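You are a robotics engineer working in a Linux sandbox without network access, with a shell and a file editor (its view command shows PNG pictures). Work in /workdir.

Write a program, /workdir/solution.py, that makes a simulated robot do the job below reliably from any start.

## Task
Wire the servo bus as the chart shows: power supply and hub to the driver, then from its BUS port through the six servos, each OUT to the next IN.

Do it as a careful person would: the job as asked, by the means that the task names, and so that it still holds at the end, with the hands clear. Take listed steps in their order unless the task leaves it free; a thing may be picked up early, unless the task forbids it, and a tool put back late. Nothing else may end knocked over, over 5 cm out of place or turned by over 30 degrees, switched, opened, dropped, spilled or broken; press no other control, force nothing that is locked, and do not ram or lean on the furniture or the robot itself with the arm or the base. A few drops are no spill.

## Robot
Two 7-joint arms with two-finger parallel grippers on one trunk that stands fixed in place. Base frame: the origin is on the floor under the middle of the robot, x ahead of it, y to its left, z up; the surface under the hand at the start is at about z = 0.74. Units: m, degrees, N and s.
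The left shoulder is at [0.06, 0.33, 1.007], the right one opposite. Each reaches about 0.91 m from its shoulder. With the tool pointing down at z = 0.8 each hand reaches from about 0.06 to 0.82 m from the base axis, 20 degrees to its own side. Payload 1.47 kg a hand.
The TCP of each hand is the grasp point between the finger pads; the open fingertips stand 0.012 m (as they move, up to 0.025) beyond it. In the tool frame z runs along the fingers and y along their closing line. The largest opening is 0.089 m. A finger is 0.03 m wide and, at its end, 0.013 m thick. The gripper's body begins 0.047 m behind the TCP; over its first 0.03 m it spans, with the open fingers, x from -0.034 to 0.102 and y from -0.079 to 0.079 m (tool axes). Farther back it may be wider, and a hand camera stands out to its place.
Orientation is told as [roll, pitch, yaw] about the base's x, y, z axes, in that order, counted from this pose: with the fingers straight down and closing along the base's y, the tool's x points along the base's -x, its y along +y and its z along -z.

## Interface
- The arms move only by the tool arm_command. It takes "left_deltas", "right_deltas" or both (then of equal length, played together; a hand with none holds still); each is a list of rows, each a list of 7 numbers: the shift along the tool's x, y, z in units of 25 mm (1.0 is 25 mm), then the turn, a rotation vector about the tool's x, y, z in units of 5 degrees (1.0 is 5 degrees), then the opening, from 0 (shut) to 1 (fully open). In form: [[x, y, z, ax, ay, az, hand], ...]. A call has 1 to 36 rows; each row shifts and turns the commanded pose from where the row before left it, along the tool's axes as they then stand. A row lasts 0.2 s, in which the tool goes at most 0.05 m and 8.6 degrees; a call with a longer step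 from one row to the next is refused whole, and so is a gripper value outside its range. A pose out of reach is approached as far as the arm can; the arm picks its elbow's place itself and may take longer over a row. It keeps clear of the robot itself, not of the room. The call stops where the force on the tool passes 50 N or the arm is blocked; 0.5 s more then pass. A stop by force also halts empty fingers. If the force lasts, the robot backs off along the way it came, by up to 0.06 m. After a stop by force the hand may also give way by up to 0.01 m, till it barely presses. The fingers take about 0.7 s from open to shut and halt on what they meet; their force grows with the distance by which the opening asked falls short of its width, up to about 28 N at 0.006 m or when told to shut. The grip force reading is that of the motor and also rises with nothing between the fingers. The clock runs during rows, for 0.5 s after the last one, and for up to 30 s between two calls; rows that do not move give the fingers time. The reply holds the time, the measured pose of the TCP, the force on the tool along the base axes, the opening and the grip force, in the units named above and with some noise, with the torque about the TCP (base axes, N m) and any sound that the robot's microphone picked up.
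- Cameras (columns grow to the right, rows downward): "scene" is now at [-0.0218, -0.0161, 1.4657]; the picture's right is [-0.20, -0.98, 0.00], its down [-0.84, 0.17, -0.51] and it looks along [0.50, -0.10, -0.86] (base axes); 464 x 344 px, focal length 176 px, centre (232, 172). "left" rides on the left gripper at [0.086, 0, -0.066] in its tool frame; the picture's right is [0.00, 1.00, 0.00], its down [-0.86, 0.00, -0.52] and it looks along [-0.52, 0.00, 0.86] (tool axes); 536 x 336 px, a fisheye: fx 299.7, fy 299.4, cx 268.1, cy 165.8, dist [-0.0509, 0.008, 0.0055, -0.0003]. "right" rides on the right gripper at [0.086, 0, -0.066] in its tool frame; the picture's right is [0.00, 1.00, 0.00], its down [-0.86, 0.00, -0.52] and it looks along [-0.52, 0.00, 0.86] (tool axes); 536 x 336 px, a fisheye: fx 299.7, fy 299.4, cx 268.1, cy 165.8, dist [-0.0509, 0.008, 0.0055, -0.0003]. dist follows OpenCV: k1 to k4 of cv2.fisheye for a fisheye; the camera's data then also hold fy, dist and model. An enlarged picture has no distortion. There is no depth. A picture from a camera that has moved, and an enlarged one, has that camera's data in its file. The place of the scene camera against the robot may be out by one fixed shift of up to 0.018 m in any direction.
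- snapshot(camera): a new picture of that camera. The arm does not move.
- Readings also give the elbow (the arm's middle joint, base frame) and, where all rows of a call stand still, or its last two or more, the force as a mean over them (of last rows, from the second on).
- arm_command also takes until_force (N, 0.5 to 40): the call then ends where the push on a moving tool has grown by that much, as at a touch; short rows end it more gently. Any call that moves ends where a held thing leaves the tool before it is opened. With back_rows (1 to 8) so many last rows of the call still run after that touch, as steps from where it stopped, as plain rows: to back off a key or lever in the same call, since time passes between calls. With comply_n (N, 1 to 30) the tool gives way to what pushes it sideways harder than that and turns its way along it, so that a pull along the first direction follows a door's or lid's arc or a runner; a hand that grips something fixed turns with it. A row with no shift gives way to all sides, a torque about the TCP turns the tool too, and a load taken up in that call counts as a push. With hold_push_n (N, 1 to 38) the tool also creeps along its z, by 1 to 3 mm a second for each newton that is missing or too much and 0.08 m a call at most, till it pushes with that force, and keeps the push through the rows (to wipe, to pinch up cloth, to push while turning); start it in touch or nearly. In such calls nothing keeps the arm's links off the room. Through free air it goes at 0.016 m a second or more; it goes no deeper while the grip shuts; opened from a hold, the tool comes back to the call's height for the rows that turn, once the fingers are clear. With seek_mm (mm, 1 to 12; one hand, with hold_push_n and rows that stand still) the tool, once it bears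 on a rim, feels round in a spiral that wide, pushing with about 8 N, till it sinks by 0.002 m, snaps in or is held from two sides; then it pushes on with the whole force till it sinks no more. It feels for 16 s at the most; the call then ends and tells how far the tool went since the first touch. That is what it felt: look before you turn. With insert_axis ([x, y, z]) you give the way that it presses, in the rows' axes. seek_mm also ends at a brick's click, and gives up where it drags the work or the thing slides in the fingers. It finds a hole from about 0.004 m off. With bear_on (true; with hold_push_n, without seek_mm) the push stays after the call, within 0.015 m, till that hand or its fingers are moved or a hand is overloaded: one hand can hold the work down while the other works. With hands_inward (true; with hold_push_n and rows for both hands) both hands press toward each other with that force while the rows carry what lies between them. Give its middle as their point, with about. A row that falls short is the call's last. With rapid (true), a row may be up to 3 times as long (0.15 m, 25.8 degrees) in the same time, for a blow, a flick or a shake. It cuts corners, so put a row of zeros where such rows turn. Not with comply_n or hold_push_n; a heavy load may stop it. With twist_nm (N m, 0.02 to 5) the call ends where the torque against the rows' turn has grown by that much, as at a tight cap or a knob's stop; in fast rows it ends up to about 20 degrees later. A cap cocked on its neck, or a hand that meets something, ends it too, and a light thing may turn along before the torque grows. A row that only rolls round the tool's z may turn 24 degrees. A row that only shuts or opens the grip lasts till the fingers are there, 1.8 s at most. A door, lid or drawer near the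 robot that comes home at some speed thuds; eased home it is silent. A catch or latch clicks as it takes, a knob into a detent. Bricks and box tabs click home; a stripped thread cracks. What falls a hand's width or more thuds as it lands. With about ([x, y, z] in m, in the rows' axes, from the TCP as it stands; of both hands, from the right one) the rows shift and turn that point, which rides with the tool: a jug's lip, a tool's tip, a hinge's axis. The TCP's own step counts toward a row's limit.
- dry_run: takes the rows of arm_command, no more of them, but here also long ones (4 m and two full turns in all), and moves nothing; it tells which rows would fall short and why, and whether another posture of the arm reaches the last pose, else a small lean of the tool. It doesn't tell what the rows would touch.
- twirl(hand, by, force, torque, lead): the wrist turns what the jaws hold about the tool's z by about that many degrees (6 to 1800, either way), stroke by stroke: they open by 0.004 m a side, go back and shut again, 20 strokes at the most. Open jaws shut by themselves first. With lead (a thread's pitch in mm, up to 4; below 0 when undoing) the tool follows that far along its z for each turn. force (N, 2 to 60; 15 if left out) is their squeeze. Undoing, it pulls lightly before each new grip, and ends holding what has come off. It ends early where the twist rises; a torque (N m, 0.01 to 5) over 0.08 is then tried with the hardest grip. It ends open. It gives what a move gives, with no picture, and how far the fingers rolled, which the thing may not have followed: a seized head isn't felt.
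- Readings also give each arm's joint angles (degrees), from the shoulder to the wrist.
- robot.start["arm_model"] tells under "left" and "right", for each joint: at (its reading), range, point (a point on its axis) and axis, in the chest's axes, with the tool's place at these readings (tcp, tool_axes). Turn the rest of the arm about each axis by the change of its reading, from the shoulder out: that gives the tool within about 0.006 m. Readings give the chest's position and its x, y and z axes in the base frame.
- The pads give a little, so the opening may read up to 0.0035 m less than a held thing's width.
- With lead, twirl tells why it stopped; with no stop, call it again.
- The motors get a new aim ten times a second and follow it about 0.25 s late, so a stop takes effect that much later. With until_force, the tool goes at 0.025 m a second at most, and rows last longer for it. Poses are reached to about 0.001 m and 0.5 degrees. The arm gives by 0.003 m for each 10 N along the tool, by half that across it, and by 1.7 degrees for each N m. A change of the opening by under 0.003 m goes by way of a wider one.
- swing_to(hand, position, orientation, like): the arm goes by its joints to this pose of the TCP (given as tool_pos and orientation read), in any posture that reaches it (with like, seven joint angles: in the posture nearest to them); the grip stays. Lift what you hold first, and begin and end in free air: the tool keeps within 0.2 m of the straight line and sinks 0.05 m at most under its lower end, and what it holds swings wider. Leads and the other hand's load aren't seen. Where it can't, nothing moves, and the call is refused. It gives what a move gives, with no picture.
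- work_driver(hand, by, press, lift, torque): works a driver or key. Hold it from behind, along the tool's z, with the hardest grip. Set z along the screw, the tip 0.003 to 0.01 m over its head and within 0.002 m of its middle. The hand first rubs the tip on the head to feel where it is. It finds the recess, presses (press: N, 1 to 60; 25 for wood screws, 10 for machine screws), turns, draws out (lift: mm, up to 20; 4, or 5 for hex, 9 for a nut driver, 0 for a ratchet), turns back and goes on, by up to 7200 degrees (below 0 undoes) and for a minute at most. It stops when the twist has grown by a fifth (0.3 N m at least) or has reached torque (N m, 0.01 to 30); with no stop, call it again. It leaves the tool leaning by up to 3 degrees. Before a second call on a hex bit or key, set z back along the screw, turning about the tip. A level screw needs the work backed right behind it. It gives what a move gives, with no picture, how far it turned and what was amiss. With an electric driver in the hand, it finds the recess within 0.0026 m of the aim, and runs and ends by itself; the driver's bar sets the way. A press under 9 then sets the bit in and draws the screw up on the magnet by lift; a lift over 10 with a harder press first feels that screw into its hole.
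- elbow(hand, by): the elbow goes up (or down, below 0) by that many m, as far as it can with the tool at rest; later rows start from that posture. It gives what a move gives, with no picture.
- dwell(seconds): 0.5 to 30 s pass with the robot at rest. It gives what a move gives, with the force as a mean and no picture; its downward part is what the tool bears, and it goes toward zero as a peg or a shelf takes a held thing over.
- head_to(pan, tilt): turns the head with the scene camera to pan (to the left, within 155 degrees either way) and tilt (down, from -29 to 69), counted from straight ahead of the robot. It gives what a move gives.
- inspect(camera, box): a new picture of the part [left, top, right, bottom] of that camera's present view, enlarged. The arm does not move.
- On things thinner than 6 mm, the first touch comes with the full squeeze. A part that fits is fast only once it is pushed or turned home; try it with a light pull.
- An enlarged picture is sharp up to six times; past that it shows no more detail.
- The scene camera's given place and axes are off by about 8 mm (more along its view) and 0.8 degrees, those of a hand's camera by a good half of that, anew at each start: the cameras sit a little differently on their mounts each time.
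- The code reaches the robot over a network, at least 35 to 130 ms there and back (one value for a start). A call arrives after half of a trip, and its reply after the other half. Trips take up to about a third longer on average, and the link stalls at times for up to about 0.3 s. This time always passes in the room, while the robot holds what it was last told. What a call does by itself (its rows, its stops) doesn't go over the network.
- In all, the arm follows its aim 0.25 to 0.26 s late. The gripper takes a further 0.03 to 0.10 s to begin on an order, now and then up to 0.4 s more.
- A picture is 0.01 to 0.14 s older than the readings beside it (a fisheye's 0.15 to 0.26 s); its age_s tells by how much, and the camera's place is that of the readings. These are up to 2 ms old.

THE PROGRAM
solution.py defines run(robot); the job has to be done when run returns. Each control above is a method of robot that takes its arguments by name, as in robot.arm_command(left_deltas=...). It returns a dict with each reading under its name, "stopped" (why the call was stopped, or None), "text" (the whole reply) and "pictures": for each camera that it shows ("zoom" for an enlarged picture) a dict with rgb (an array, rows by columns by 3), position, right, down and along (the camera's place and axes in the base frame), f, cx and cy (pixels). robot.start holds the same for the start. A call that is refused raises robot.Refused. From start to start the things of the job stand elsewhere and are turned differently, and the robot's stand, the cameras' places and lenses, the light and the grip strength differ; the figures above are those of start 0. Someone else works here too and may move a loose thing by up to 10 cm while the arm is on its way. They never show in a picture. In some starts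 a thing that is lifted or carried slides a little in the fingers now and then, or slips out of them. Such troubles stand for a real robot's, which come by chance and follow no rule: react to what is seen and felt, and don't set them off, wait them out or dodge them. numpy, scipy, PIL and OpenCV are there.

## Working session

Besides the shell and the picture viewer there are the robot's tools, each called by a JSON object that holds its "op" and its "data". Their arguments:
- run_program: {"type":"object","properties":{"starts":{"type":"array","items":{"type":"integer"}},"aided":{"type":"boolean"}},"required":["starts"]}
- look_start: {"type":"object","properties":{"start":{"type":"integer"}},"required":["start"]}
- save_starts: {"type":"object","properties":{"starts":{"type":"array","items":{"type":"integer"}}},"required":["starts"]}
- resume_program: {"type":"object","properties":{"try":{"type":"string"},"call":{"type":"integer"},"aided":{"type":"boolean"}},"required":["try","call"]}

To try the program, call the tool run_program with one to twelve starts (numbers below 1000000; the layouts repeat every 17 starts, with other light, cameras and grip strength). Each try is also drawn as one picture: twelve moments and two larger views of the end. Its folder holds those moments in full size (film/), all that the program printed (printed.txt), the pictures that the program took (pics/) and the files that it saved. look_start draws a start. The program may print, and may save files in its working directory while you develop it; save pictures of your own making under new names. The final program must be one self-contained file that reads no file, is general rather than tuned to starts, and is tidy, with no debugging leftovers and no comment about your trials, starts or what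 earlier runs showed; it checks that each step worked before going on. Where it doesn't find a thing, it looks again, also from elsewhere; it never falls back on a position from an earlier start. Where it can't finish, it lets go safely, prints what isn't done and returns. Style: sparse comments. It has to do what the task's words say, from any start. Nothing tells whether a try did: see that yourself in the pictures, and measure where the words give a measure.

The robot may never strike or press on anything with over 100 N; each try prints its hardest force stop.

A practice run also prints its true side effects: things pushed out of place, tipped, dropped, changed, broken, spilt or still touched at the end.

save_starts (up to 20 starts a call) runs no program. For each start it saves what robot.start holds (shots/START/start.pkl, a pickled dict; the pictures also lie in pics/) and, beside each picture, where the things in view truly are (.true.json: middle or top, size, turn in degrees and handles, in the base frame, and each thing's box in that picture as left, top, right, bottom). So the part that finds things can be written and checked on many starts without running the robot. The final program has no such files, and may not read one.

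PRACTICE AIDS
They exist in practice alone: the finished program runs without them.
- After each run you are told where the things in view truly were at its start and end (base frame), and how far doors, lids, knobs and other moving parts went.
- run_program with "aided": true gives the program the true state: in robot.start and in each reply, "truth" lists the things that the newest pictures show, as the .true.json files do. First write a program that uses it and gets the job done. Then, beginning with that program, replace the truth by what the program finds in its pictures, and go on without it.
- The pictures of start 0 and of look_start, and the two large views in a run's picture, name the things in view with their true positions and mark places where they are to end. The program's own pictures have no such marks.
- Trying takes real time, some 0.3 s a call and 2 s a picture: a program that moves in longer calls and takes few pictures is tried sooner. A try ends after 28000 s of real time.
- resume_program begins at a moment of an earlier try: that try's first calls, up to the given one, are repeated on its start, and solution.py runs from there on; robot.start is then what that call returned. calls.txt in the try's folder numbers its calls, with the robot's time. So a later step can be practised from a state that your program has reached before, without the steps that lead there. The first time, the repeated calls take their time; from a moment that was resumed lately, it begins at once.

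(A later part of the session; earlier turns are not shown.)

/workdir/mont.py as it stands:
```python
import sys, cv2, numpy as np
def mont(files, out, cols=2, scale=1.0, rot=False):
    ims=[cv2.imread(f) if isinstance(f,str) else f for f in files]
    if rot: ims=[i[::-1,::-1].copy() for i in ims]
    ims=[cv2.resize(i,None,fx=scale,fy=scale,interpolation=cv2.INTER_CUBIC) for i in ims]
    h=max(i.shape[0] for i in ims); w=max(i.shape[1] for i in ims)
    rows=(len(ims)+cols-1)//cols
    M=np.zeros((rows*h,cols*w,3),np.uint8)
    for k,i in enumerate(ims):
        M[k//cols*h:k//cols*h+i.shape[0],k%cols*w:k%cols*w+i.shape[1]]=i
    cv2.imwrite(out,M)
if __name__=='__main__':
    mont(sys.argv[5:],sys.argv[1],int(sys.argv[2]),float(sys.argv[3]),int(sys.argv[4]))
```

View /workdir/tmp/a.png

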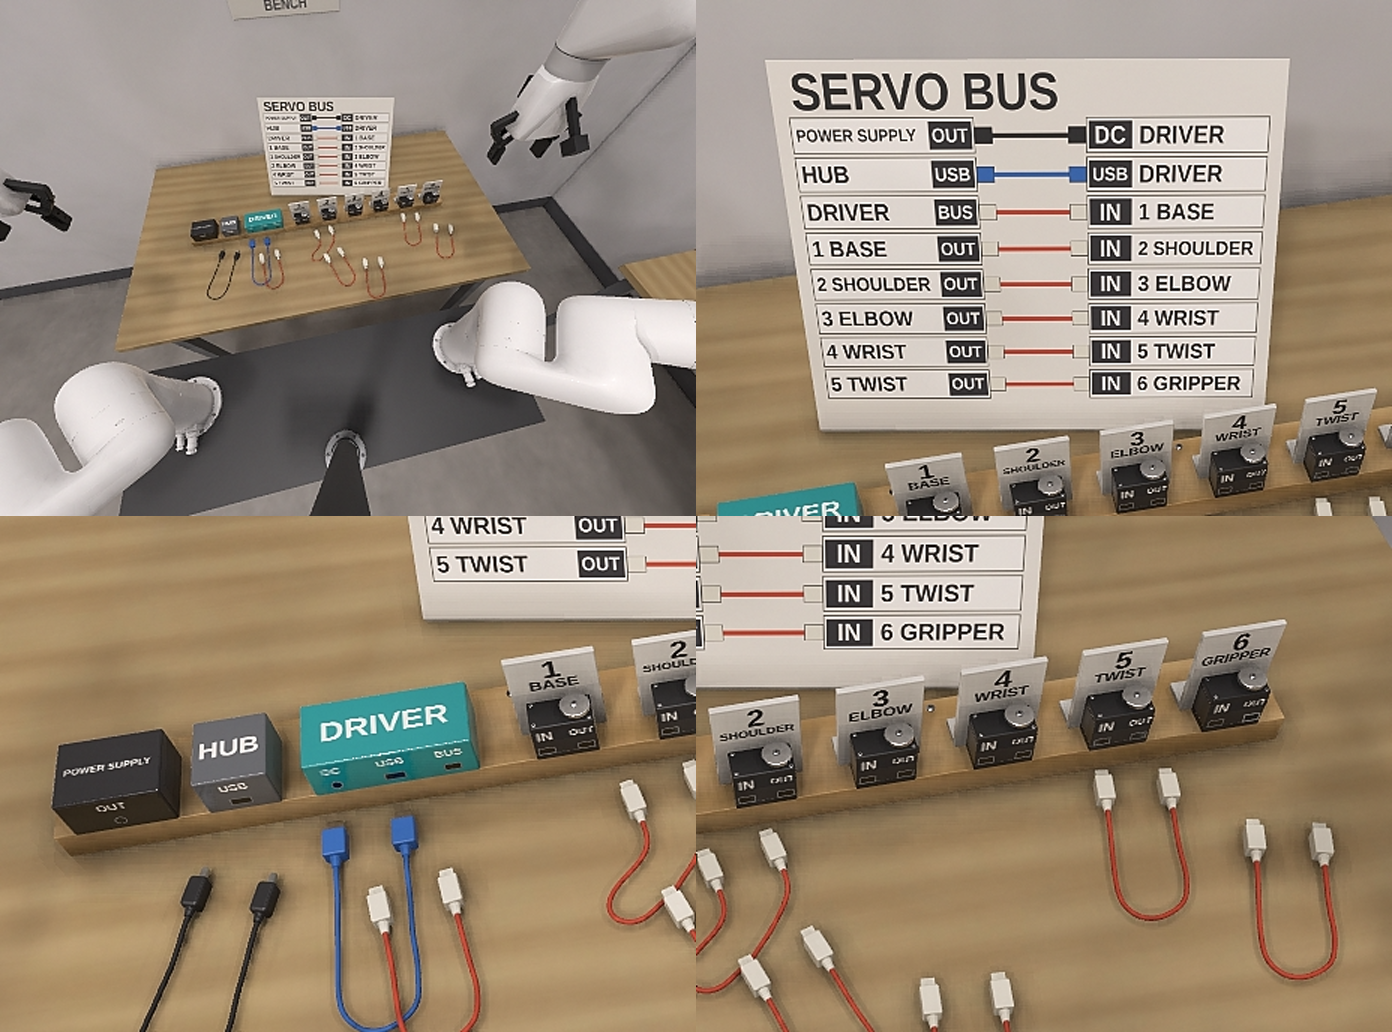

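View /workdir/tmp/b.png

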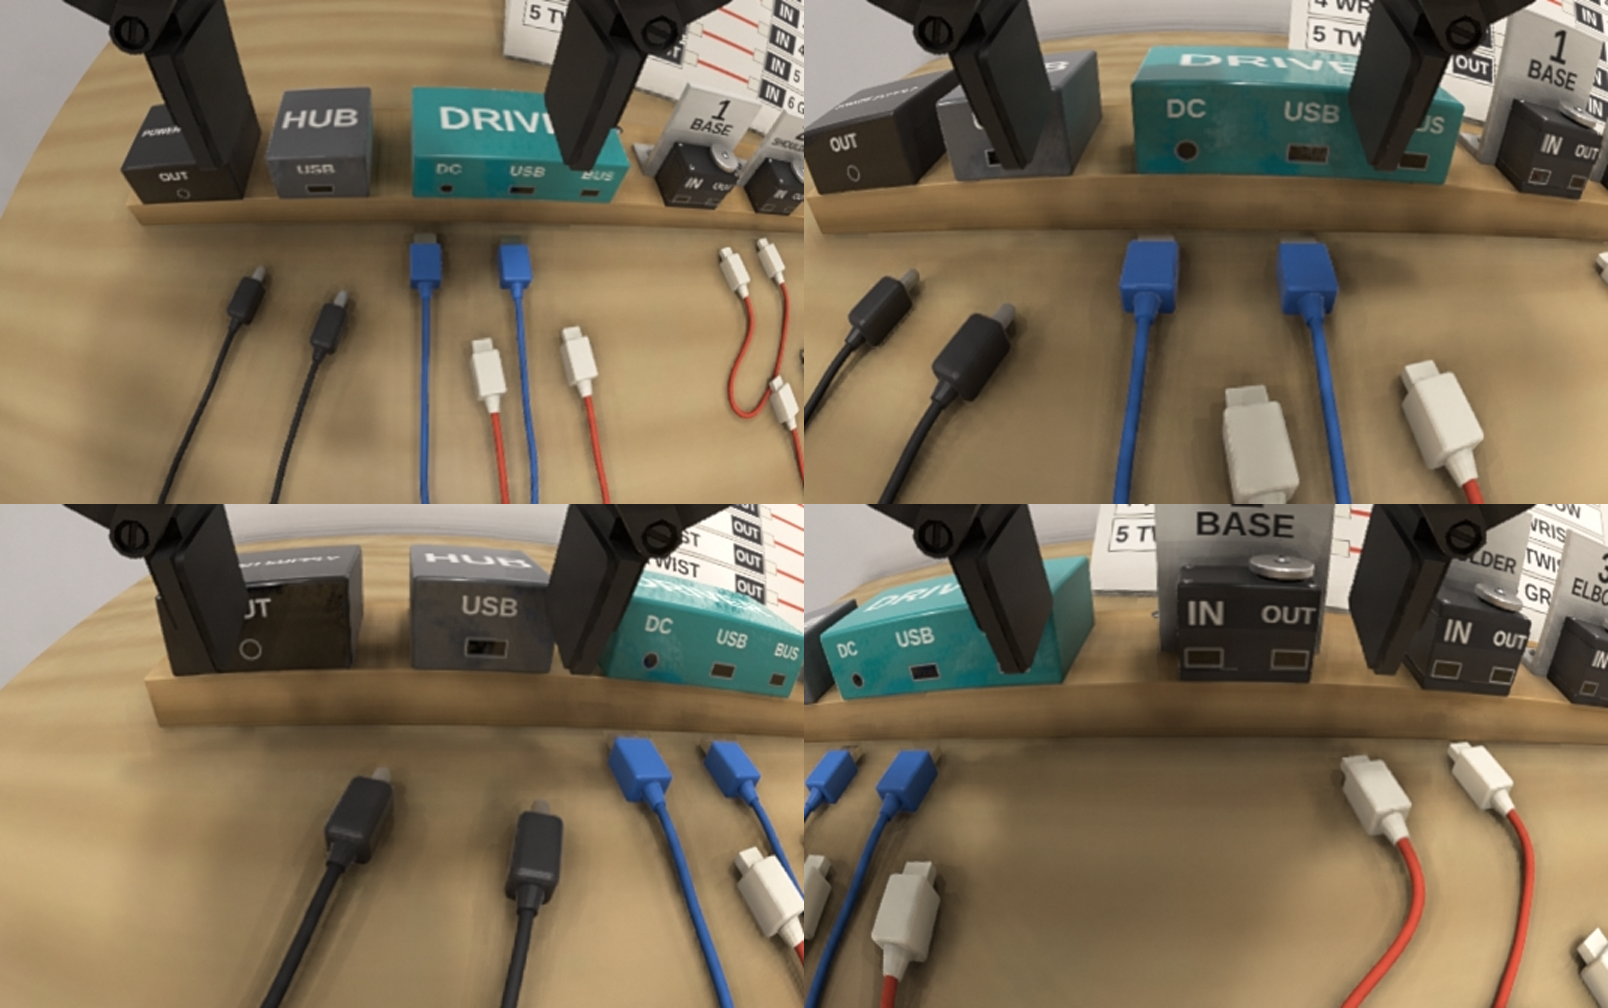

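```bash
cd /workdir; cat > lib0.py <<'EOF'
import numpy as np, cv2, pickle, time
from scipy.spatial.transform import Rotation as Rot
R0 = np.diag([-1.0, 1.0, -1.0])
def rpy2R(o): return Rot.from_euler('xyz', o, degrees=True).as_matrix() @ R0
def R2rpy(R): return Rot.from_matrix(R @ R0.T).as_euler('xyz', degrees=True)
def project(c,P):
    P=np.atleast_2d(P)-c['position']
    x,y,z=P@c['right'],P@c['down'],P@c['along']
    if c.get('model')=='fisheye':
        r=np.hypot(x,y)+1e-12; t=np.arctan2(r,z); k=c['dist']
        td=t*(1+k[0]*t**2+k[1]*t**4+k[2]*t**6+k[3]*t**8)
        return np.stack([c['cx']+c['f']*td*x/r,c['cy']+c['fy']*td*y/r],1)
    return np.stack([c['cx']+c['f']*x/z,c['cy']+c['f']*y/z],1)
class A:
    def __init__(s, robot):
        s.r=robot; s.last=robot.start; s.log=[]; s.t0=time.time()
        s.cmd={h:s.pose(h) for h in('left','right')}; s.g={h:min(1,s.last[h+'_opening']/0.0888) for h in('left','right')}
        s.cam={}
    def pose(s,h): return np.array(s.last[h+'_tool_pos']), rpy2R(s.last[h+'_orientation'])
    def say(s,h,tag=''):
        r=s.last
        extra=[l for l in r['text'].split('\n') if not l.startswith(('left','right','chest','head','time'))]
        print(tag,f"[{time.time()-s.t0:.0f}] t={r['time']}",h,r[h+'_tool_pos'],r[h+'_orientation'],'F',r[h+'_ft_force'],'T',r[h+'_ft_torque'],'op',r[h+'_opening'],r[h+'_grasp_force'],r['stopped'],extra)
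    def rows(s,h,rows,**kw):
        s.last=s.r.arm_command(**{h+'_deltas':[[float(x) for x in r] for r in rows]},**kw)
        if s.last['stopped']: s.cmd[h]=s.pose(h)
        s.say(h); return s.last
    def move(s,h,p=None,R=None,g=None,step=0.04,settle=2,**kw):
        p0,Rc=s.cmd[h]
        p=p0 if p is None else np.array(p,float); R=Rc if R is None else R
        if g is not None: s.g[h]=g
        g=s.g[h]
        rv=Rot.from_matrix(Rc.T@R).as_rotvec()
        n=int(max(1,np.ceil(np.linalg.norm(p-p0)/step),np.ceil(np.degrees(np.linalg.norm(rv))/8)))
        rows=[]
        for i in range(n):
            rows.append([*(Rc.T@(p-p0)/n/0.025),*(np.degrees(rv)/n/5),g])
            Rc=Rc@Rot.from_rotvec(rv/n).as_matrix()
        rows+=[[0]*6+[g]]*settle
        s.cmd[h]=(p,R)
        return s.rows(h,rows,**kw)
    def dwell(s,h,t=0.5):
        s.last=s.r.dwell(seconds=t); s.say(h,'dwell')
    def snap(s,c,tag=''):
        r=s.r.snapshot(camera=c); p=r['pictures'][c]; s.cam[c]=p
        s.log.append(dict(tag=tag,cam=c,pic=p,state={k:v for k,v in s.last.items() if k not in('pictures','arm_model')},truth=r.get('truth'))); return p
    def zoom(s,c,box,tag=''):
        r=s.r.inspect(camera=c,box=[int(b) for b in box]); p=r['pictures']['zoom']
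        s.log.append(dict(tag=tag,cam=c,pic=p,box=box,state={k:v for k,v in s.last.items() if k not in('pictures','arm_model')},truth=r.get('truth'))); return p
    def zoomat(s,c,P,half,tag=''):
        u,v=project(s.cam[c],np.array(P))[0]
        H,W=s.cam[c]['rgb'].shape[:2]
        u=np.clip(u,half,W-half); v=np.clip(v,half,H-half)
        return s.zoom(c,[u-half,v-half,u+half,v+half],tag)
    def save(s): pickle.dump(s.log,open('log.pkl','wb'))
EOF
cat lib0.py > solution.py; cat >> solution.py <<'EOF'
def run(robot):
    a=A(robot)
    a.move('right',[0.35,-0.45,1.1],rpy2R([0,0,0]))
    L='left'
    a.move(L,[0.49,0.03,0.82],rpy2R([0,-20,0]),settle=0)
    for i in range(4): a.dwell(L)
    a.snap(L,'s1'); a.zoomat(L,[0.54,0.02,0.775],45,'servo1')
    a.zoomat(L,[0.49,-0.025,0.746],45,'plug')
    a.move(L,[0.49,0.12,0.82],rpy2R([0,-20,0]),settle=5)
    a.snap(L,'s2'); a.zoomat(L,[0.54,0.13,0.775],45,'usb');a.zoomat(L,[0.494,0.137,0.746],45,'usbplug')
    a.move(L,[0.49,0.25,0.82],rpy2R([0,-20,0]),settle=5)
    a.snap(L,'s3'); a.zoomat(L,[0.54,0.28,0.775],60,'psu');a.zoomat(L,[0.46,0.233,0.746],45,'dcplug')
    # side views of plugs
    a.move(L,[0.45,0.25,0.85],rpy2R([0,0,0]),settle=0)
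    a.move(L,[0.45,0.22,0.82],rpy2R([0,-15,-90]),settle=5)
    a.snap(L,'s4'); a.zoomat(L,[0.46,0.233,0.746],45,'dcplug side')
    a.move(L,[0.46,0.15,0.82],rpy2R([0,-15,-90]),settle=5)
    a.snap(L,'s5'); a.zoomat(L,[0.494,0.185,0.746],45,'usbplug side'); a.zoomat(L,[0.434,0.157,0.746],45,'servoplug side')
    a.move(L,[0.46,0.15,0.90],rpy2R([0,0,-90]),settle=0)
    a.move(L,[0.40,0.15,0.90],rpy2R([0,0,-170]),settle=0)
    a.move(L,[0.38,0.15,0.82],rpy2R([0,0,-180]),settle=5)
    a.snap(L,'s6'); a.zoomat(L,[0.434,0.157,0.746],45,'servoplug front')
    a.move(L,[0.38,0.15,0.90],rpy2R([0,0,-90]),settle=0)
    a.move(L,[0.40,0.10,0.95],rpy2R([0,0,0]),settle=5)
    # look at left gripper with the right camera
    a.move('right',[0.40,-0.12,1.0],rpy2R([0,-40,90]),settle=5)
    for g in (1,0.3,0.15,0):
        a.move(L,g=g,settle=5)
        a.snap('right',f'side{g}'); a.zoomat('right',[0.4,0.1,0.95],60,f'sidez{g}'); a.snap(L,f'own{g}')
    a.move(L,[0.40,0.10,0.95],rpy2R([0,0,-90]),settle=5)
    for g in (0,0.15,0.3,1):
        a.move(L,g=g,settle=5)
        a.snap('right',f'front{g}'); a.zoomat('right',[0.4,0.1,0.95],60,f'frontz{g}')
    a.save()
EOF
```

```text
(no output)
```

{"op": "run_program", "data": {"starts": [0], "aided": true}}

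```text
start 0: the program ran to its end; ended at 59 s after 62 calls; force stops 0; side effects: none; picture: runs/003_start0/film.png
truly, at the start (base frame, m): power lead middle [0.383, 0.282, 0.743]; power plug middle [0.474, 0.279, 0.746], turned -107.0 degrees; power plug middle [0.46, 0.233, 0.746], turned -107.0 degrees; usb lead middle [0.406, 0.162, 0.743]; usb plug middle [0.494, 0.185, 0.746], turned -91.0 degrees; usb plug middle [0.494, 0.137, 0.746], turned -91.0 degrees; servo lead middle [0.368, 0.125, 0.744]; servo plug middle [0.434, 0.157, 0.746], turned -83.0 degrees; servo plug middle [0.438, 0.108, 0.746], turned -83.0 degrees; servo lead middle [0.43, -0.034, 0.743]; servo plug middle [0.487, -0.025, 0.746], turned -80.0 degrees; servo plug middle [0.496, -0.072, 0.746], turned -80.0 degrees; servo lead middle [0.334, -0.085, 0.743]; servo plug middle [0.393, -0.042, 0.746], turned -73.0 degrees; servo plug middle [0.407, -0.088, 0.746], turned -73.0 degrees; servo lead middle [0.279, -0.169, 0.743]
truly, at the end (base frame, m): power lead middle [0.383, 0.282, 0.743]; power plug middle [0.474, 0.279, 0.746], turned -107.0 degrees; power plug middle [0.46, 0.233, 0.746], turned -107.0 degrees; usb lead middle [0.406, 0.162, 0.743]; usb plug middle [0.494, 0.185, 0.746], turned -91.0 degrees; usb plug middle [0.494, 0.137, 0.746], turned -91.0 degrees; servo lead middle [0.368, 0.125, 0.744]; servo plug middle [0.434, 0.157, 0.746], turned -83.0 degrees; servo plug middle [0.438, 0.108, 0.746], turned -83.0 degrees; servo lead middle [0.43, -0.034, 0.743]; servo plug middle [0.487, -0.025, 0.746], turned -80.0 degrees; servo plug middle [0.496, -0.072, 0.746], turned -80.0 degrees; servo lead middle [0.334, -0.085, 0.743]; servo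 plug middle [0.393, -0.042, 0.746], turned -73.0 degrees; servo plug middle [0.407, -0.088, 0.746], turned -73.0 degrees; servo lead middle [0.279, -0.169, 0.743]
-0.03] op 0.0888 0.0 None []
 [14] t=12.4 left [0.4892, 0.1193, 0.8205] [0.1, -19.7, 0.2] F [0.0, -0.3, -0.4] T [0.03, 0.02, 0.02] op 0.0888 0.1 None []
 [25] t=15.3 left [0.4898, 0.2508, 0.8213] [0.1, -19.7, 0.2] F [0.3, -0.1, 0.1] T [-0.02, 0.03, 0.02] op 0.0888 0.0 None []
 [33] t=17.0 left [0.449, 0.2502, 0.8502] [-0.1, -0.3, 0.0] F [-1.0, 0.3, -0.7] T [-0.01, 0.01, -0.02] op 0.0888 0.0 None []
 [36] t=19.6 left [0.4503, 0.2302, 0.8306] [-2.8, -10.1, -58.7] F [0.9, -0.3, -0.5] T [0.01, -0.01, 0.01] op 0.0888 0.1 None []
 [44] t=21.9 left [0.492, 0.176, 0.8217] [-2.8, -10.1, -58.3] F [0.4, 0.9, 0.2] T [0.0, 0.01, -0.02] op 0.0888 0.1 None []
 [53] t=23.7 left [0.497, 0.1726, 0.9022] [-2.9, 4.9, -59.0] F [0.9, 0.8, 0.8] T [0.0, 0.05, -0.03] op 0.0888 0.1 None []
 [54] t=24.9 left [0.4929, 0.169, 0.9025] [-3.6, 4.6, -67.7] F [0.7, 0.3, -0.4] T [0.01, 0.0, 0.04] op 0.0888 0.1 None []
 [55] t=25.7 left [0.4929, 0.1689, 0.9015] [-3.6, 4.6, -67.7] F [0.6, -0.5, 0.2] T [-0.01, 0.06, 0.01] op 0.0888 0.0 None []
 [63] t=29.0 left [0.5011, 0.1657, 0.9816] [4.5, 3.6, 22.6] F [-0.4, 0.7, -0.1] T [-0.03, 0.07, 0.03] op 0.0888 0.0 None []
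 [66] t=33.0 left [0.5454, 0.1995, 1.0294] [3.5, -4.3, 112.0] F [0.0, 0.0, -0.5] T [-0.02, -0.02, -0.05] op 0.0888 0.1 None []
 [70] t=36.0 right [0.3909, -0.1842, 1.0186] [6.0, -32.9, 69.4] F [-0.6, 0.3, -0.1] T [0.0, -0.03, 0.01] op 0.0886 0.1 None []
 [72] t=37.9 left [0.5453, 0.1995, 1.0295] [3.5, -4.3, 112.0] F [0.1, -0.4, 0.3] T [0.0, 0.02, -0.02] op 0.0888 0.0 None []
 [82] t=40.5 left [0.5453, 0.1995, 1.0295] [3.5, -4.3, 112.0] F [-1.1, 0.4, -0.7] T [-0.02, 0.0, 0.0] op 0.0268 0.0 None []
 [91] t=43.0 left [0.5453, 0.1995, 1.0296] [3.5, -4.3, 112.0] F [-1.1, -0.7, 0.1] T [-0.01, -0.02, 0.01] op 0.0136 0.1 None []
 [98] t=45.4 left [0.5453, 0.1995, 1.0296] [3.5, -4.3, 112.0] F [-0.9, 0.4, -0.6] T [0.0, 0.02, 0.0] op 0.0 22.7 None []
 [108] t=49.9 left [0.545, 0.1997, 1.0297] [4.6, 3.5, 22.3] F [0.4, 0.1, 0.1] T [0.0, -0.02, 0.0] op 0.0 22.9 None []
 [110] t=51.7 left [0.545, 0.1997, 1.0297] [4.6, 3.5, 22.3] F [-0.2, 0.7, -0.6] T [0.0, 0.01, -0.01] op 0.0 22.9 None []
 [116] t=54.0 left [0.545, 0.1997, 1.0297] [4.6, 3.5, 22.3] F [0.3, 0.0, 0.2] T [0.01, 0.0, 0.05] op 0.0134 0.1 None []
 [124] t=56.4 left [0.545, 0.1997, 1.0297] [4.6, 3.5, 22.3] F [0.2, -0.9, -0.2] T [0.01, -0.01, 0.0] op 0.027 0.0 None []
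 [133] t=58.9 left [0.545, 0.1997, 1.0297] [4.6, 3.5, 22.3] F [-0.2, -1.0, -0.1] T [0.0, -0.02, 0.0] op 0.0889 0.2 None []
```

```bash
cd /workdir; ls runs; ls runs/003*; cat runs/003*/printed.txt
```

```text
002_start0
003_start0
calls.txt
film
film.png
log.pkl
pics
printed.txt
solution.py
 [2] t=2.9 right [0.352, -0.4527, 1.1006] [0.0, 0.0, -0.1] F [-0.3, -0.7, -0.2] T [0.01, 0.02, -0.02] op 0.0886 0.2 None []
 [3] t=5.3 left [0.4903, 0.0308, 0.8215] [0.1, -19.6, 0.2] F [0.0, 0.5, -0.2] T [0.04, 0.01, 0.0] op 0.0888 0.1 None []
dwell [4] t=6.4 left [0.4901, 0.031, 0.821] [0.1, -19.7, 0.2] F [-0.5, 0.1, -0.7] T [0.01, -0.04, 0.02] op 0.0888 0.0 None []
dwell [4] t=7.5 left [0.4901, 0.031, 0.821] [0.1, -19.7, 0.2] F [0.6, -0.2, 0.4] T [-0.01, -0.02, -0.01] op 0.0888 0.0 None []
dwell [5] t=8.7 left [0.4901, 0.031, 0.821] [0.1, -19.7, 0.2] F [-0.5, 0.4, 0.9] T [0.02, -0.02, -0.01] op 0.0888 0.0 None []
dwell [6] t=9.8 left [0.4901, 0.031, 0.821] [0.1, -19.7, 0.2] F [0.8, 0.6, 0.3] T [0.02, -0.02, -0.03] op 0.0888 0.0 None []
 [14] t=12.4 left [0.4892, 0.1193, 0.8205] [0.1, -19.7, 0.2] F [0.0, -0.3, -0.4] T [0.03, 0.02, 0.02] op 0.0888 0.1 None []
 [25] t=15.3 left [0.4898, 0.2508, 0.8213] [0.1, -19.7, 0.2] F [0.3, -0.1, 0.1] T [-0.02, 0.03, 0.02] op 0.0888 0.0 None []
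 [33] t=17.0 left [0.449, 0.2502, 0.8502] [-0.1, -0.3, 0.0] F [-1.0, 0.3, -0.7] T [-0.01, 0.01, -0.02] op 0.0888 0.0 None []
 [36] t=19.6 left [0.4503, 0.2302, 0.8306] [-2.8, -10.1, -58.7] F [0.9, -0.3, -0.5] T [0.01, -0.01, 0.01] op 0.0888 0.1 None []
 [44] t=21.9 left [0.492, 0.176, 0.8217] [-2.8, -10.1, -58.3] F [0.4, 0.9, 0.2] T [0.0, 0.01, -0.02] op 0.0888 0.1 None []
 [53] t=23.7 left [0.497, 0.1726, 0.9022] [-2.9, 4.9, -59.0] F [0.9, 0.8, 0.8] T [0.0, 0.05, -0.03] op 0.0888 0.1 None []
 [54] t=24.9 left [0.4929, 0.169, 0.9025] [-3.6, 4.6, -67.7] F [0.7, 0.3, -0.4] T [0.01, 0.0, 0.04] op 0.0888 0.1 None []
 [55] t=25.7 left [0.4929, 0.1689, 0.9015] [-3.6, 4.6, -67.7] F [0.6, -0.5, 0.2] T [-0.01, 0.06, 0.01] op 0.0888 0.0 None []
 [63] t=29.0 left [0.5011, 0.1657, 0.9816] [4.5, 3.6, 22.6] F [-0.4, 0.7, -0.1] T [-0.03, 0.07, 0.03] op 0.0888 0.0 None []
 [66] t=33.0 left [0.5454, 0.1995, 1.0294] [3.5, -4.3, 112.0] F [0.0, 0.0, -0.5] T [-0.02, -0.02, -0.05] op 0.0888 0.1 None []
 [70] t=36.0 right [0.3909, -0.1842, 1.0186] [6.0, -32.9, 69.4] F [-0.6, 0.3, -0.1] T [0.0, -0.03, 0.01] op 0.0886 0.1 None []
 [72] t=37.9 left [0.5453, 0.1995, 1.0295] [3.5, -4.3, 112.0] F [0.1, -0.4, 0.3] T [0.0, 0.02, -0.02] op 0.0888 0.0 None []
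 [82] t=40.5 left [0.5453, 0.1995, 1.0295] [3.5, -4.3, 112.0] F [-1.1, 0.4, -0.7] T [-0.02, 0.0, 0.0] op 0.0268 0.0 None []
 [91] t=43.0 left [0.5453, 0.1995, 1.0296] [3.5, -4.3, 112.0] F [-1.1, -0.7, 0.1] T [-0.01, -0.02, 0.01] op 0.0136 0.1 None []
 [98] t=45.4 left [0.5453, 0.1995, 1.0296] [3.5, -4.3, 112.0] F [-0.9, 0.4, -0.6] T [0.0, 0.02, 0.0] op 0.0 22.7 None []
 [108] t=49.9 left [0.545, 0.1997, 1.0297] [4.6, 3.5, 22.3] F [0.4, 0.1, 0.1] T [0.0, -0.02, 0.0] op 0.0 22.9 None []
 [110] t=51.7 left [0.545, 0.1997, 1.0297] [4.6, 3.5, 22.3] F [-0.2, 0.7, -0.6] T [0.0, 0.01, -0.01] op 0.0 22.9 None []
 [116] t=54.0 left [0.545, 0.1997, 1.0297] [4.6, 3.5, 22.3] F [0.3, 0.0, 0.2] T [0.01, 0.0, 0.05] op 0.0134 0.1 None []
 [124] t=56.4 left [0.545, 0.1997, 1.0297] [4.6, 3.5, 22.3] F [0.2, -0.9, -0.2] T [0.01, -0.01, 0.0] op 0.027 0.0 None []
 [133] t=58.9 left [0.545, 0.1997, 1.0297] [4.6, 3.5, 22.3] F [-0.2, -1.0, -0.1] T [0.0, -0.02, 0.0] op 0.0889 0.2 None []
```

```bash
cd /workdir; cat > showlog.py <<'EOF'
import sys,pickle,cv2,numpy as np
from mont import mont
def show(log,idx,out,cols=3,scale=1.0,rot=True):
    ims=[]
    for i in idx:
        e=log[i]; im=e['pic']['rgb'][:,:,::-1]
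        if rot and e['cam']!='scene': im=im[::-1,::-1]
        im=im.copy(); cv2.putText(im,f"{i} {e['tag']}",(4,16),0,0.5,(0,255,255),1); ims.append(im)
    mont(ims,out,cols,scale)
if __name__=='__main__':
    log=pickle.load(open(sys.argv[1],'rb'))
    if len(sys.argv)==2:
        for i,e in enumerate(log): print(i,e['tag'],e['cam'],e['pic']['rgb'].shape,e['pic']['f'])
    else:
        show(log,[int(x) for x in sys.argv[4:]],'tmp/a.png',int(sys.argv[2]),float(sys.argv[3]))
EOF
python3 showlog.py runs/003_start0/log.pkl;  python3 showlog.py runs/003_start0/log.pkl 3 1 1 2 4 5 7 8
```

```text
0 s1 left (336, 536, 3) 299.7
1 servo1 left (536, 536, 3) 1645.6
2 plug left (536, 536, 3) 1433.4
3 s2 left (336, 536, 3) 299.7
4 usb left (536, 536, 3) 1645.6
5 usbplug left (536, 536, 3) 1697.2
6 s3 left (336, 536, 3) 299.7
7 psu left (536, 536, 3) 1185.0
8 dcplug left (536, 536, 3) 1513.6
9 s4 left (336, 536, 3) 299.7
10 dcplug side left (536, 536, 3) 1714.3
11 s5 left (336, 536, 3) 299.7
12 usbplug side left (536, 536, 3) 1714.3
13 servoplug side left (536, 536, 3) 1435.2
14 s6 left (336, 536, 3) 299.7
15 servoplug front left (536, 536, 3) 1597.0
16 side1 right (336, 536, 3) 299.7
17 sidez1 right (536, 536, 3) 1152.9
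18 own1 left (336, 536, 3) 299.7
19 side0.3 right (336, 536, 3) 299.7
20 sidez0.3 right (536, 536, 3) 1152.9
21 own0.3 left (336, 536, 3) 299.7
22 side0.15 right (336, 536, 3) 299.7
23 sidez0.15 right (536, 536, 3) 1152.9
24 own0.15 left (336, 536, 3) 299.7
25 side0 right (336, 536, 3) 299.7
26 sidez0 right (536, 536, 3) 1152.9
27 own0 left (336, 536, 3) 299.7
28 front0 right (336, 536, 3) 299.7
29 frontz0 right (536, 536, 3) 1152.9
30 front0.15 right (336, 536, 3) 299.7
31 frontz0.15 right (536, 536, 3) 1152.9
32 front0.3 right (336, 536, 3) 299.7
33 frontz0.3 right (536, 536, 3) 1152.9
34 front1 right (336, 536, 3) 299.7
35 frontz1 right (536, 536, 3) 1152.9
```

View /workdir/tmp/a.png

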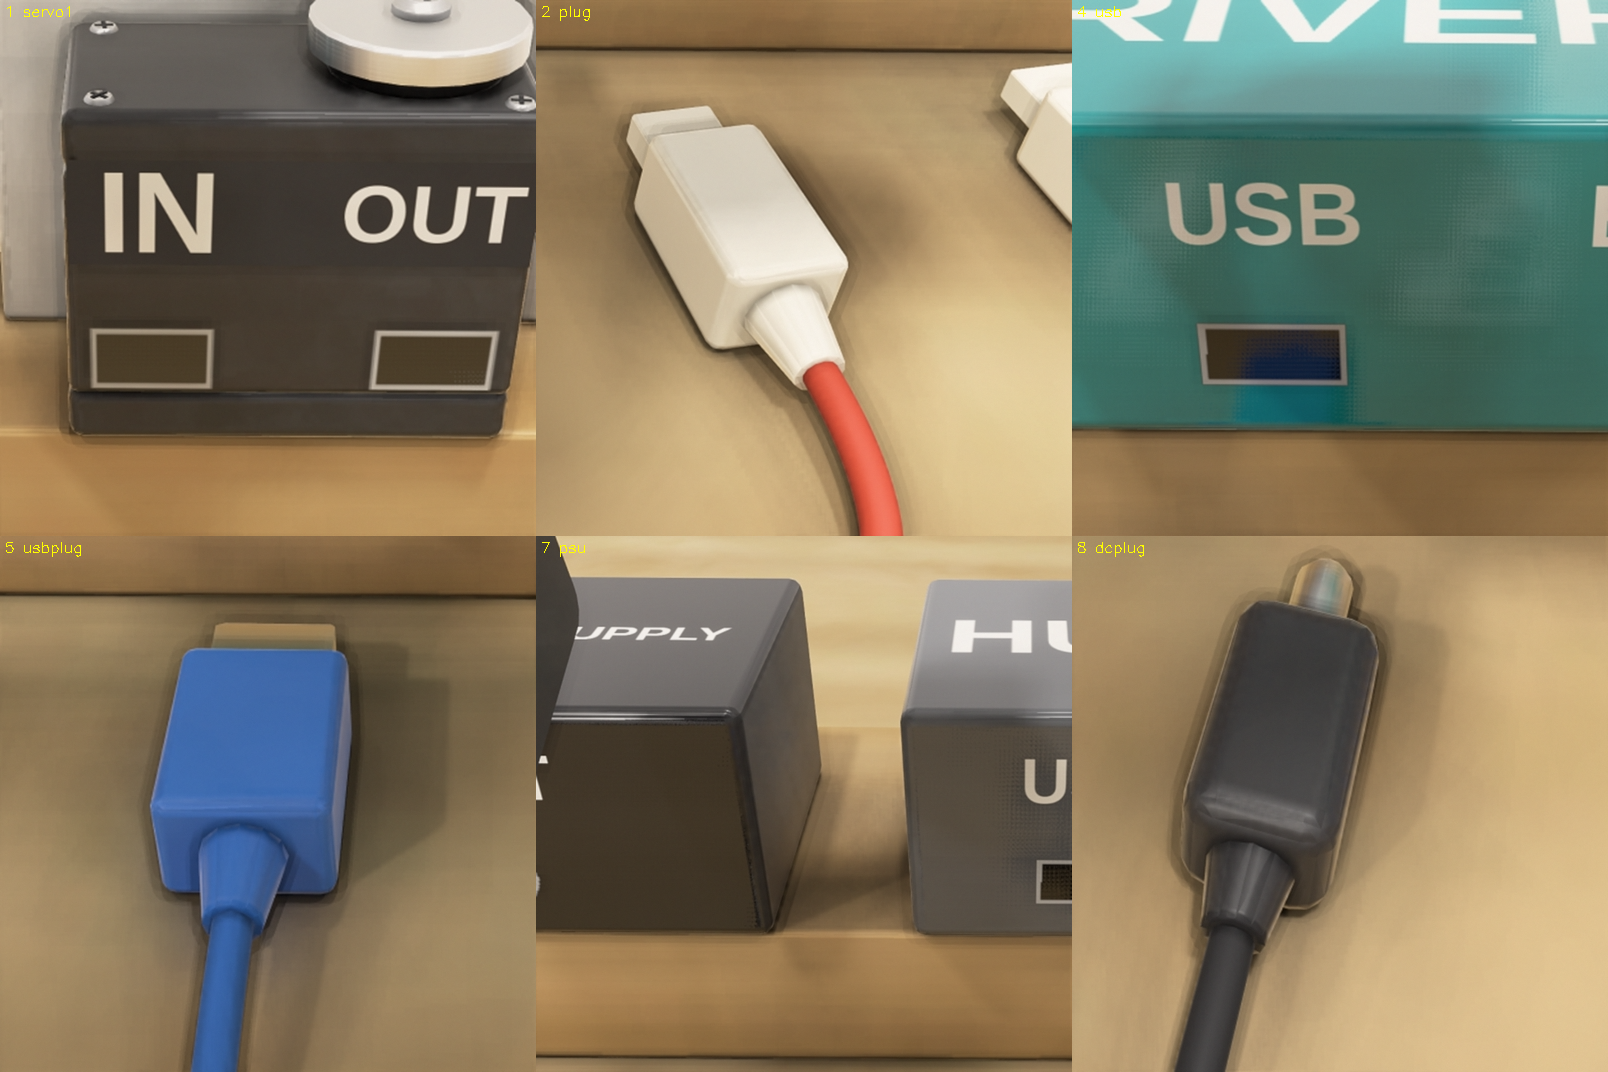

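```bash
cd /workdir; python3 showlog.py runs/003_start0/log.pkl 3 1 10 12 13 15 22 30 24 27 21
```

```text
(no output)
```

View /workdir/tmp/a.png

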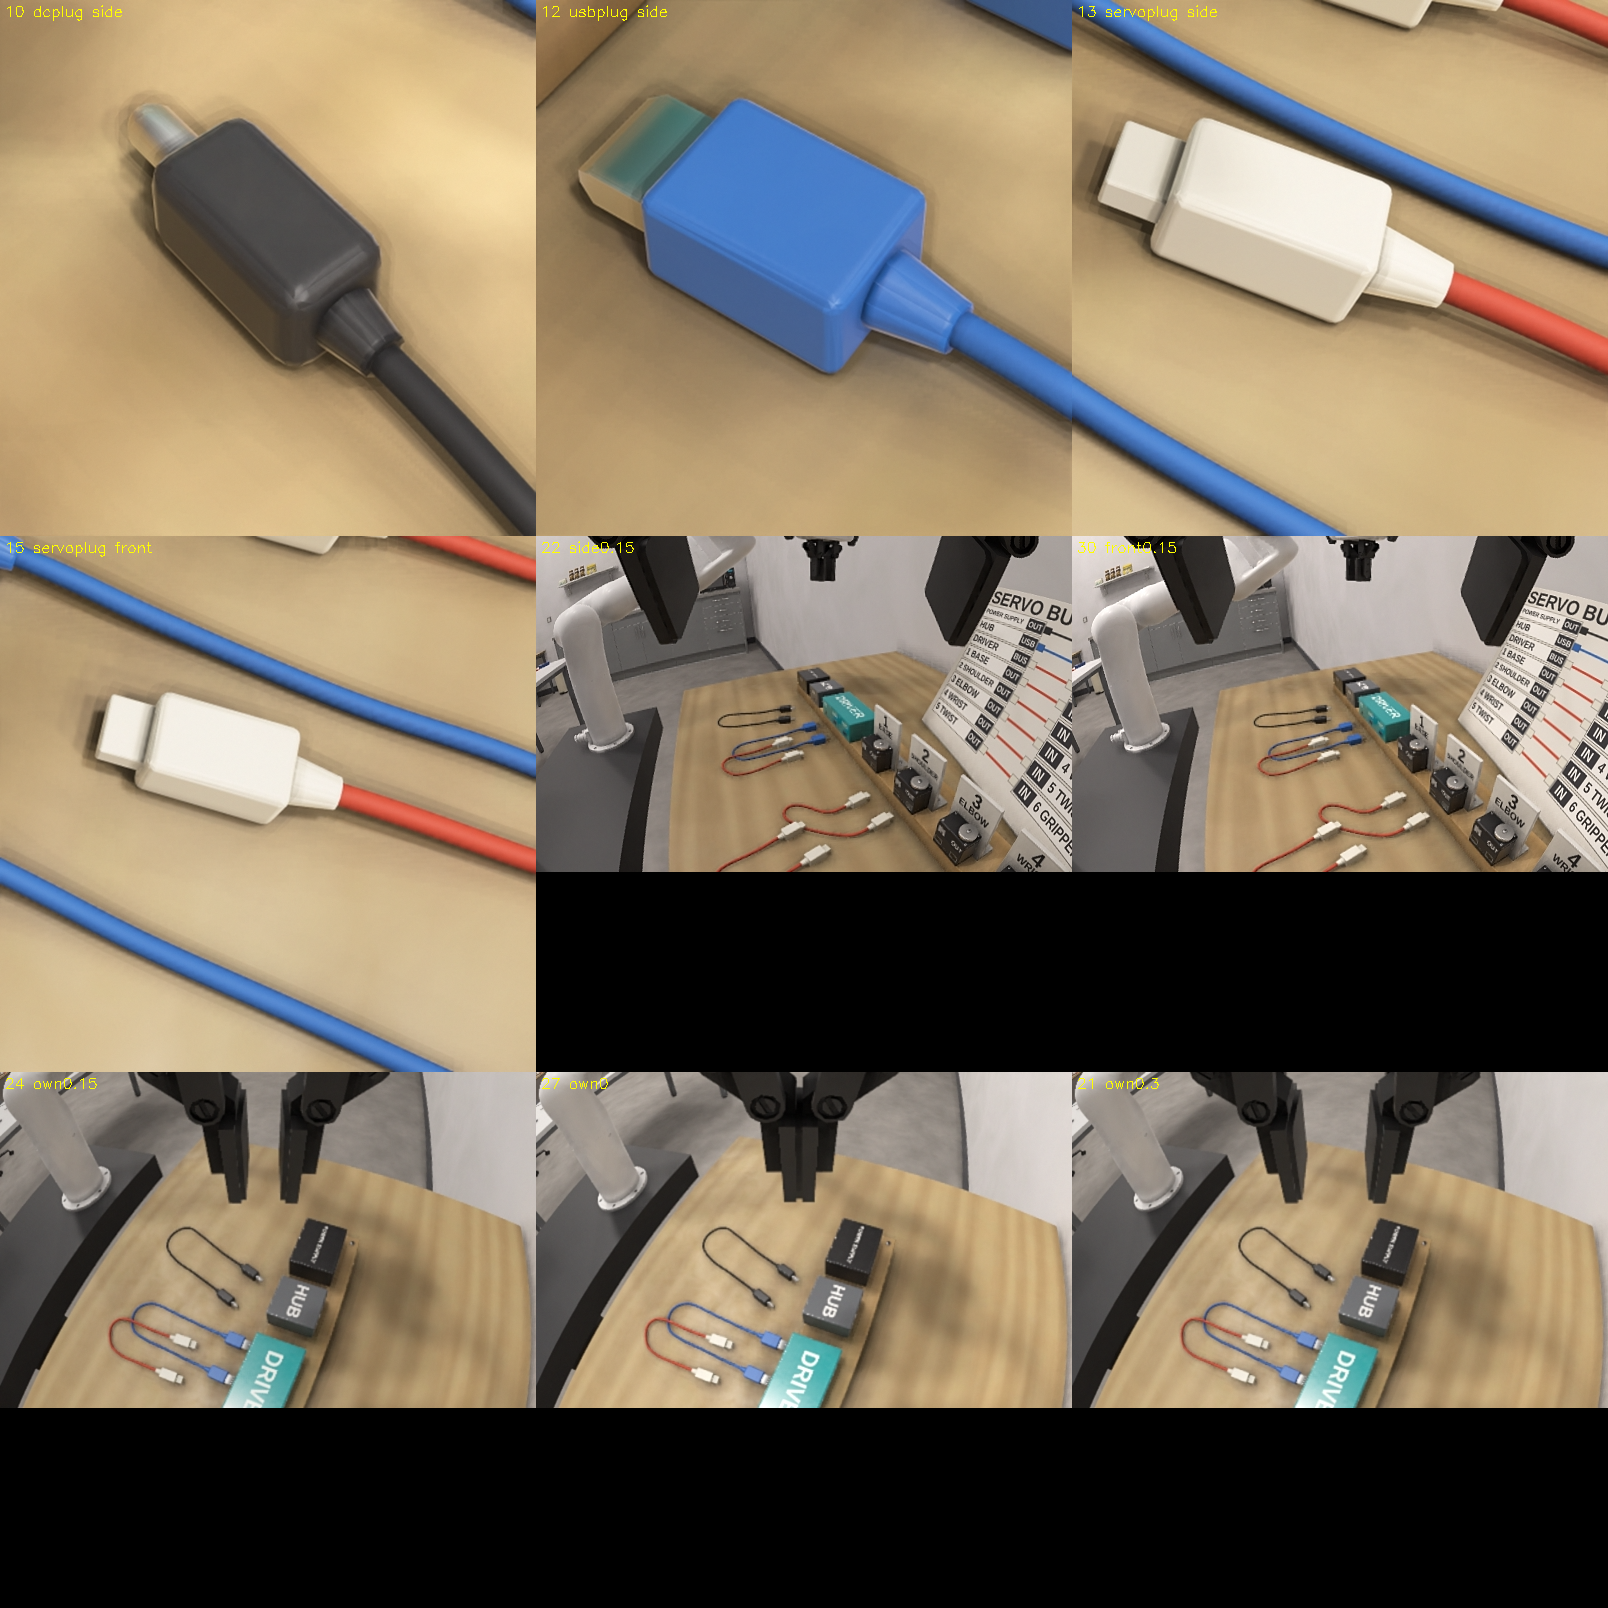

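```bash
cd /workdir; cat > ortho0.py <<'EOF'
import pickle,numpy as np,cv2,json
from lib0 import *
from mont import mont
xs=np.arange(0.68,0.18,-0.0013); ys=np.arange(0.5,-0.55,-0.0013)
X,Y=np.meshgrid(xs,ys,indexing='ij'); P=np.stack([X.ravel(),Y.ravel(),np.full(X.size,0.746)],1)
ims=[]
for s in range(17):
    d=pickle.load(open(f'shots/{s}/start.pkl','rb'))
    out=np.zeros(X.shape+(3,),np.uint8); best=np.full(X.shape,-1.0)
    for c in('scene','left','right'):
        p=d['pictures'][c]; uv=project(p,P).astype(np.float32).reshape(X.shape+(2,))
        im=cv2.remap(p['rgb'],uv[...,0],uv[...,1],cv2.INTER_CUBIC)
        H,W=p['rgb'].shape[:2]
        ok=(uv[...,0]>0)&(uv[...,0]<W-1)&(uv[...,1]>0)&(uv[...,1]<(H-1 if c=='scene' else 225))
        sc=np.where(ok,p['f']/np.linalg.norm(P-p['position'],axis=1).reshape(X.shape),-1)
        m=sc>best; out[m]=im[m]; best[m]=sc[m]
    out=out[:,:,::-1].copy(); cv2.putText(out,str(s),(5,20),0,0.7,(0,255,255),2); ims.append(out)
    t=json.load(open(f'shots/{s}/pics/000_scene.true.json'))
    print(s,[(x['name'][0],*x['centre'],x['yaw']+90) for x in t['things'] if 'plug' in x['name']][::2])
mont(ims[:6],'tmp/o0.png',2); mont(ims[6:12],'tmp/o1.png',2); mont(ims[12:],'tmp/o2.png',2)
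EOF
python3 ortho0.py
```

```text
0 [('p', 0.474, 0.279, 0.746, -17.0), ('u', 0.494, 0.185, 0.746, -1.0), ('s', 0.434, 0.157, 0.746, 7.0), ('s', 0.487, -0.025, 0.746, 10.0), ('s', 0.393, -0.042, 0.746, 17.0)]
1 [('p', 0.579, 0.159, 0.746, -9.0), ('u', 0.646, 0.163, 0.746, 7.0), ('s', 0.681, 0.053, 0.746, 12.0), ('s', 0.677, -0.067, 0.746, 21.0), ('s', 0.62, -0.052, 0.746, 2.0)]
2 [('p', 0.397, 0.313, 0.746, -3.0), ('u', 0.389, 0.183, 0.746, 34.0), ('s', 0.487, 0.18, 0.746, 7.0), ('s', 0.422, 0.005, 0.746, -6.0), ('s', 0.432, -0.124, 0.746, 27.0)]
3 [('p', 0.467, 0.277, 0.746, 3.0), ('u', 0.505, 0.152, 0.746, 2.0), ('s', 0.451, 0.112, 0.746, 3.0), ('s', 0.534, 0.06, 0.746, 7.0), ('s', 0.516, -0.117, 0.746, 17.0)]
4 [('p', 0.671, 0.439, 0.746, 25.0), ('u', 0.596, 0.337, 0.746, 11.0), ('s', 0.681, 0.322, 0.746, -8.0), ('s', 0.637, 0.142, 0.746, -1.0), ('s', 0.638, 0.058, 0.746, -12.0)]
5 [('p', 0.572, 0.303, 0.746, -1.0), ('u', 0.573, 0.218, 0.746, 5.0), ('s', 0.554, 0.131, 0.746, 18.0), ('s', 0.63, 0.12, 0.746, 10.0), ('s', 0.641, -0.11, 0.746, 12.0)]
6 [('p', 0.604, 0.325, 0.746, -22.0), ('u', 0.593, 0.187, 0.746, 9.0), ('s', 0.644, 0.074, 0.746, 4.0), ('s', 0.637, -0.028, 0.746, -10.0), ('s', 0.488, -0.091, 0.746, 22.0)]
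7 [('p', 0.524, 0.355, 0.746, 19.0), ('u', 0.436, 0.168, 0.746, -28.0), ('s', 0.496, 0.163, 0.746, 11.0), ('s', 0.415, -0.008, 0.746, 4.0), ('s', 0.53, -0.068, 0.746, -18.0)]
8 [('p', 0.414, 0.309, 0.746, -11.0), ('u', 0.451, 0.218, 0.746, 8.0), ('s', 0.382, 0.137, 0.746, 28.0), ('s', 0.459, 0.074, 0.746, 6.0), ('s', 0.348, -0.071, 0.746, 21.0)]
9 [('p', 0.464, 0.315, 0.746, 17.0), ('u', 0.391, 0.288, 0.746, -14.0), ('s', 0.4, 0.175, 0.746, -14.0), ('s', 0.494, 0.1, 0.746, -35.0), ('s', 0.484, 0.005, 0.746, -31.0)]
10 [('p', 0.481, 0.282, 0.746, -27.0), ('u', 0.496, 0.031, 0.746, 5.0), ('s', 0.41, 0.06, 0.746, 6.0), ('s', 0.506, -0.105, 0.746, -4.0), ('s', 0.447, -0.117, 0.746, -30.0)]
11 [('p', 0.665, 0.356, 0.746, -3.0), ('u', 0.693, 0.232, 0.746, -13.0), ('s', 0.635, 0.146, 0.746, 13.0), ('s', 0.57, 0.039, 0.746, 4.0), ('s', 0.62, -0.062, 0.746, 1.0)]
12 [('p', 0.429, 0.203, 0.746, -3.0), ('u', 0.42, 0.107, 0.746, 7.0), ('s', 0.497, 0.126, 0.746, 33.0), ('s', 0.406, 0.009, 0.746, 18.0), ('s', 0.514, -0.097, 0.746, 4.0)]
13 [('p', 0.482, 0.372, 0.746, -7.0), ('u', 0.471, 0.231, 0.746, -20.0), ('s', 0.523, 0.128, 0.746, 18.0), ('s', 0.458, 0.103, 0.746, 4.0), ('s', 0.501, -0.078, 0.746, -30.0)]
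14 [('p', 0.627, 0.267, 0.746, -5.0), ('u', 0.638, 0.174, 0.746, 29.0), ('s', 0.628, 0.072, 0.746, 8.0), ('s', 0.677, -0.026, 0.746, -16.0), ('s', 0.592, -0.124, 0.746, -28.0)]
15 [('p', 0.429, 0.251, 0.746, -5.0), ('u', 0.556, 0.19, 0.746, -15.0), ('s', 0.523, 0.087, 0.746, -30.0), ('s', 0.533, -0.076, 0.746, 29.0), ('s', 0.411, -0.1, 0.746, -4.0)]
16 [('p', 0.612, 0.343, 0.746, 9.0), ('u', 0.703, 0.256, 0.746, -24.0), ('s', 0.706, 0.147, 0.746, -24.0), ('s', 0.67, 0.035, 0.746, 31.0), ('s', 0.598, -0.053, 0.746, -23.0)]
```

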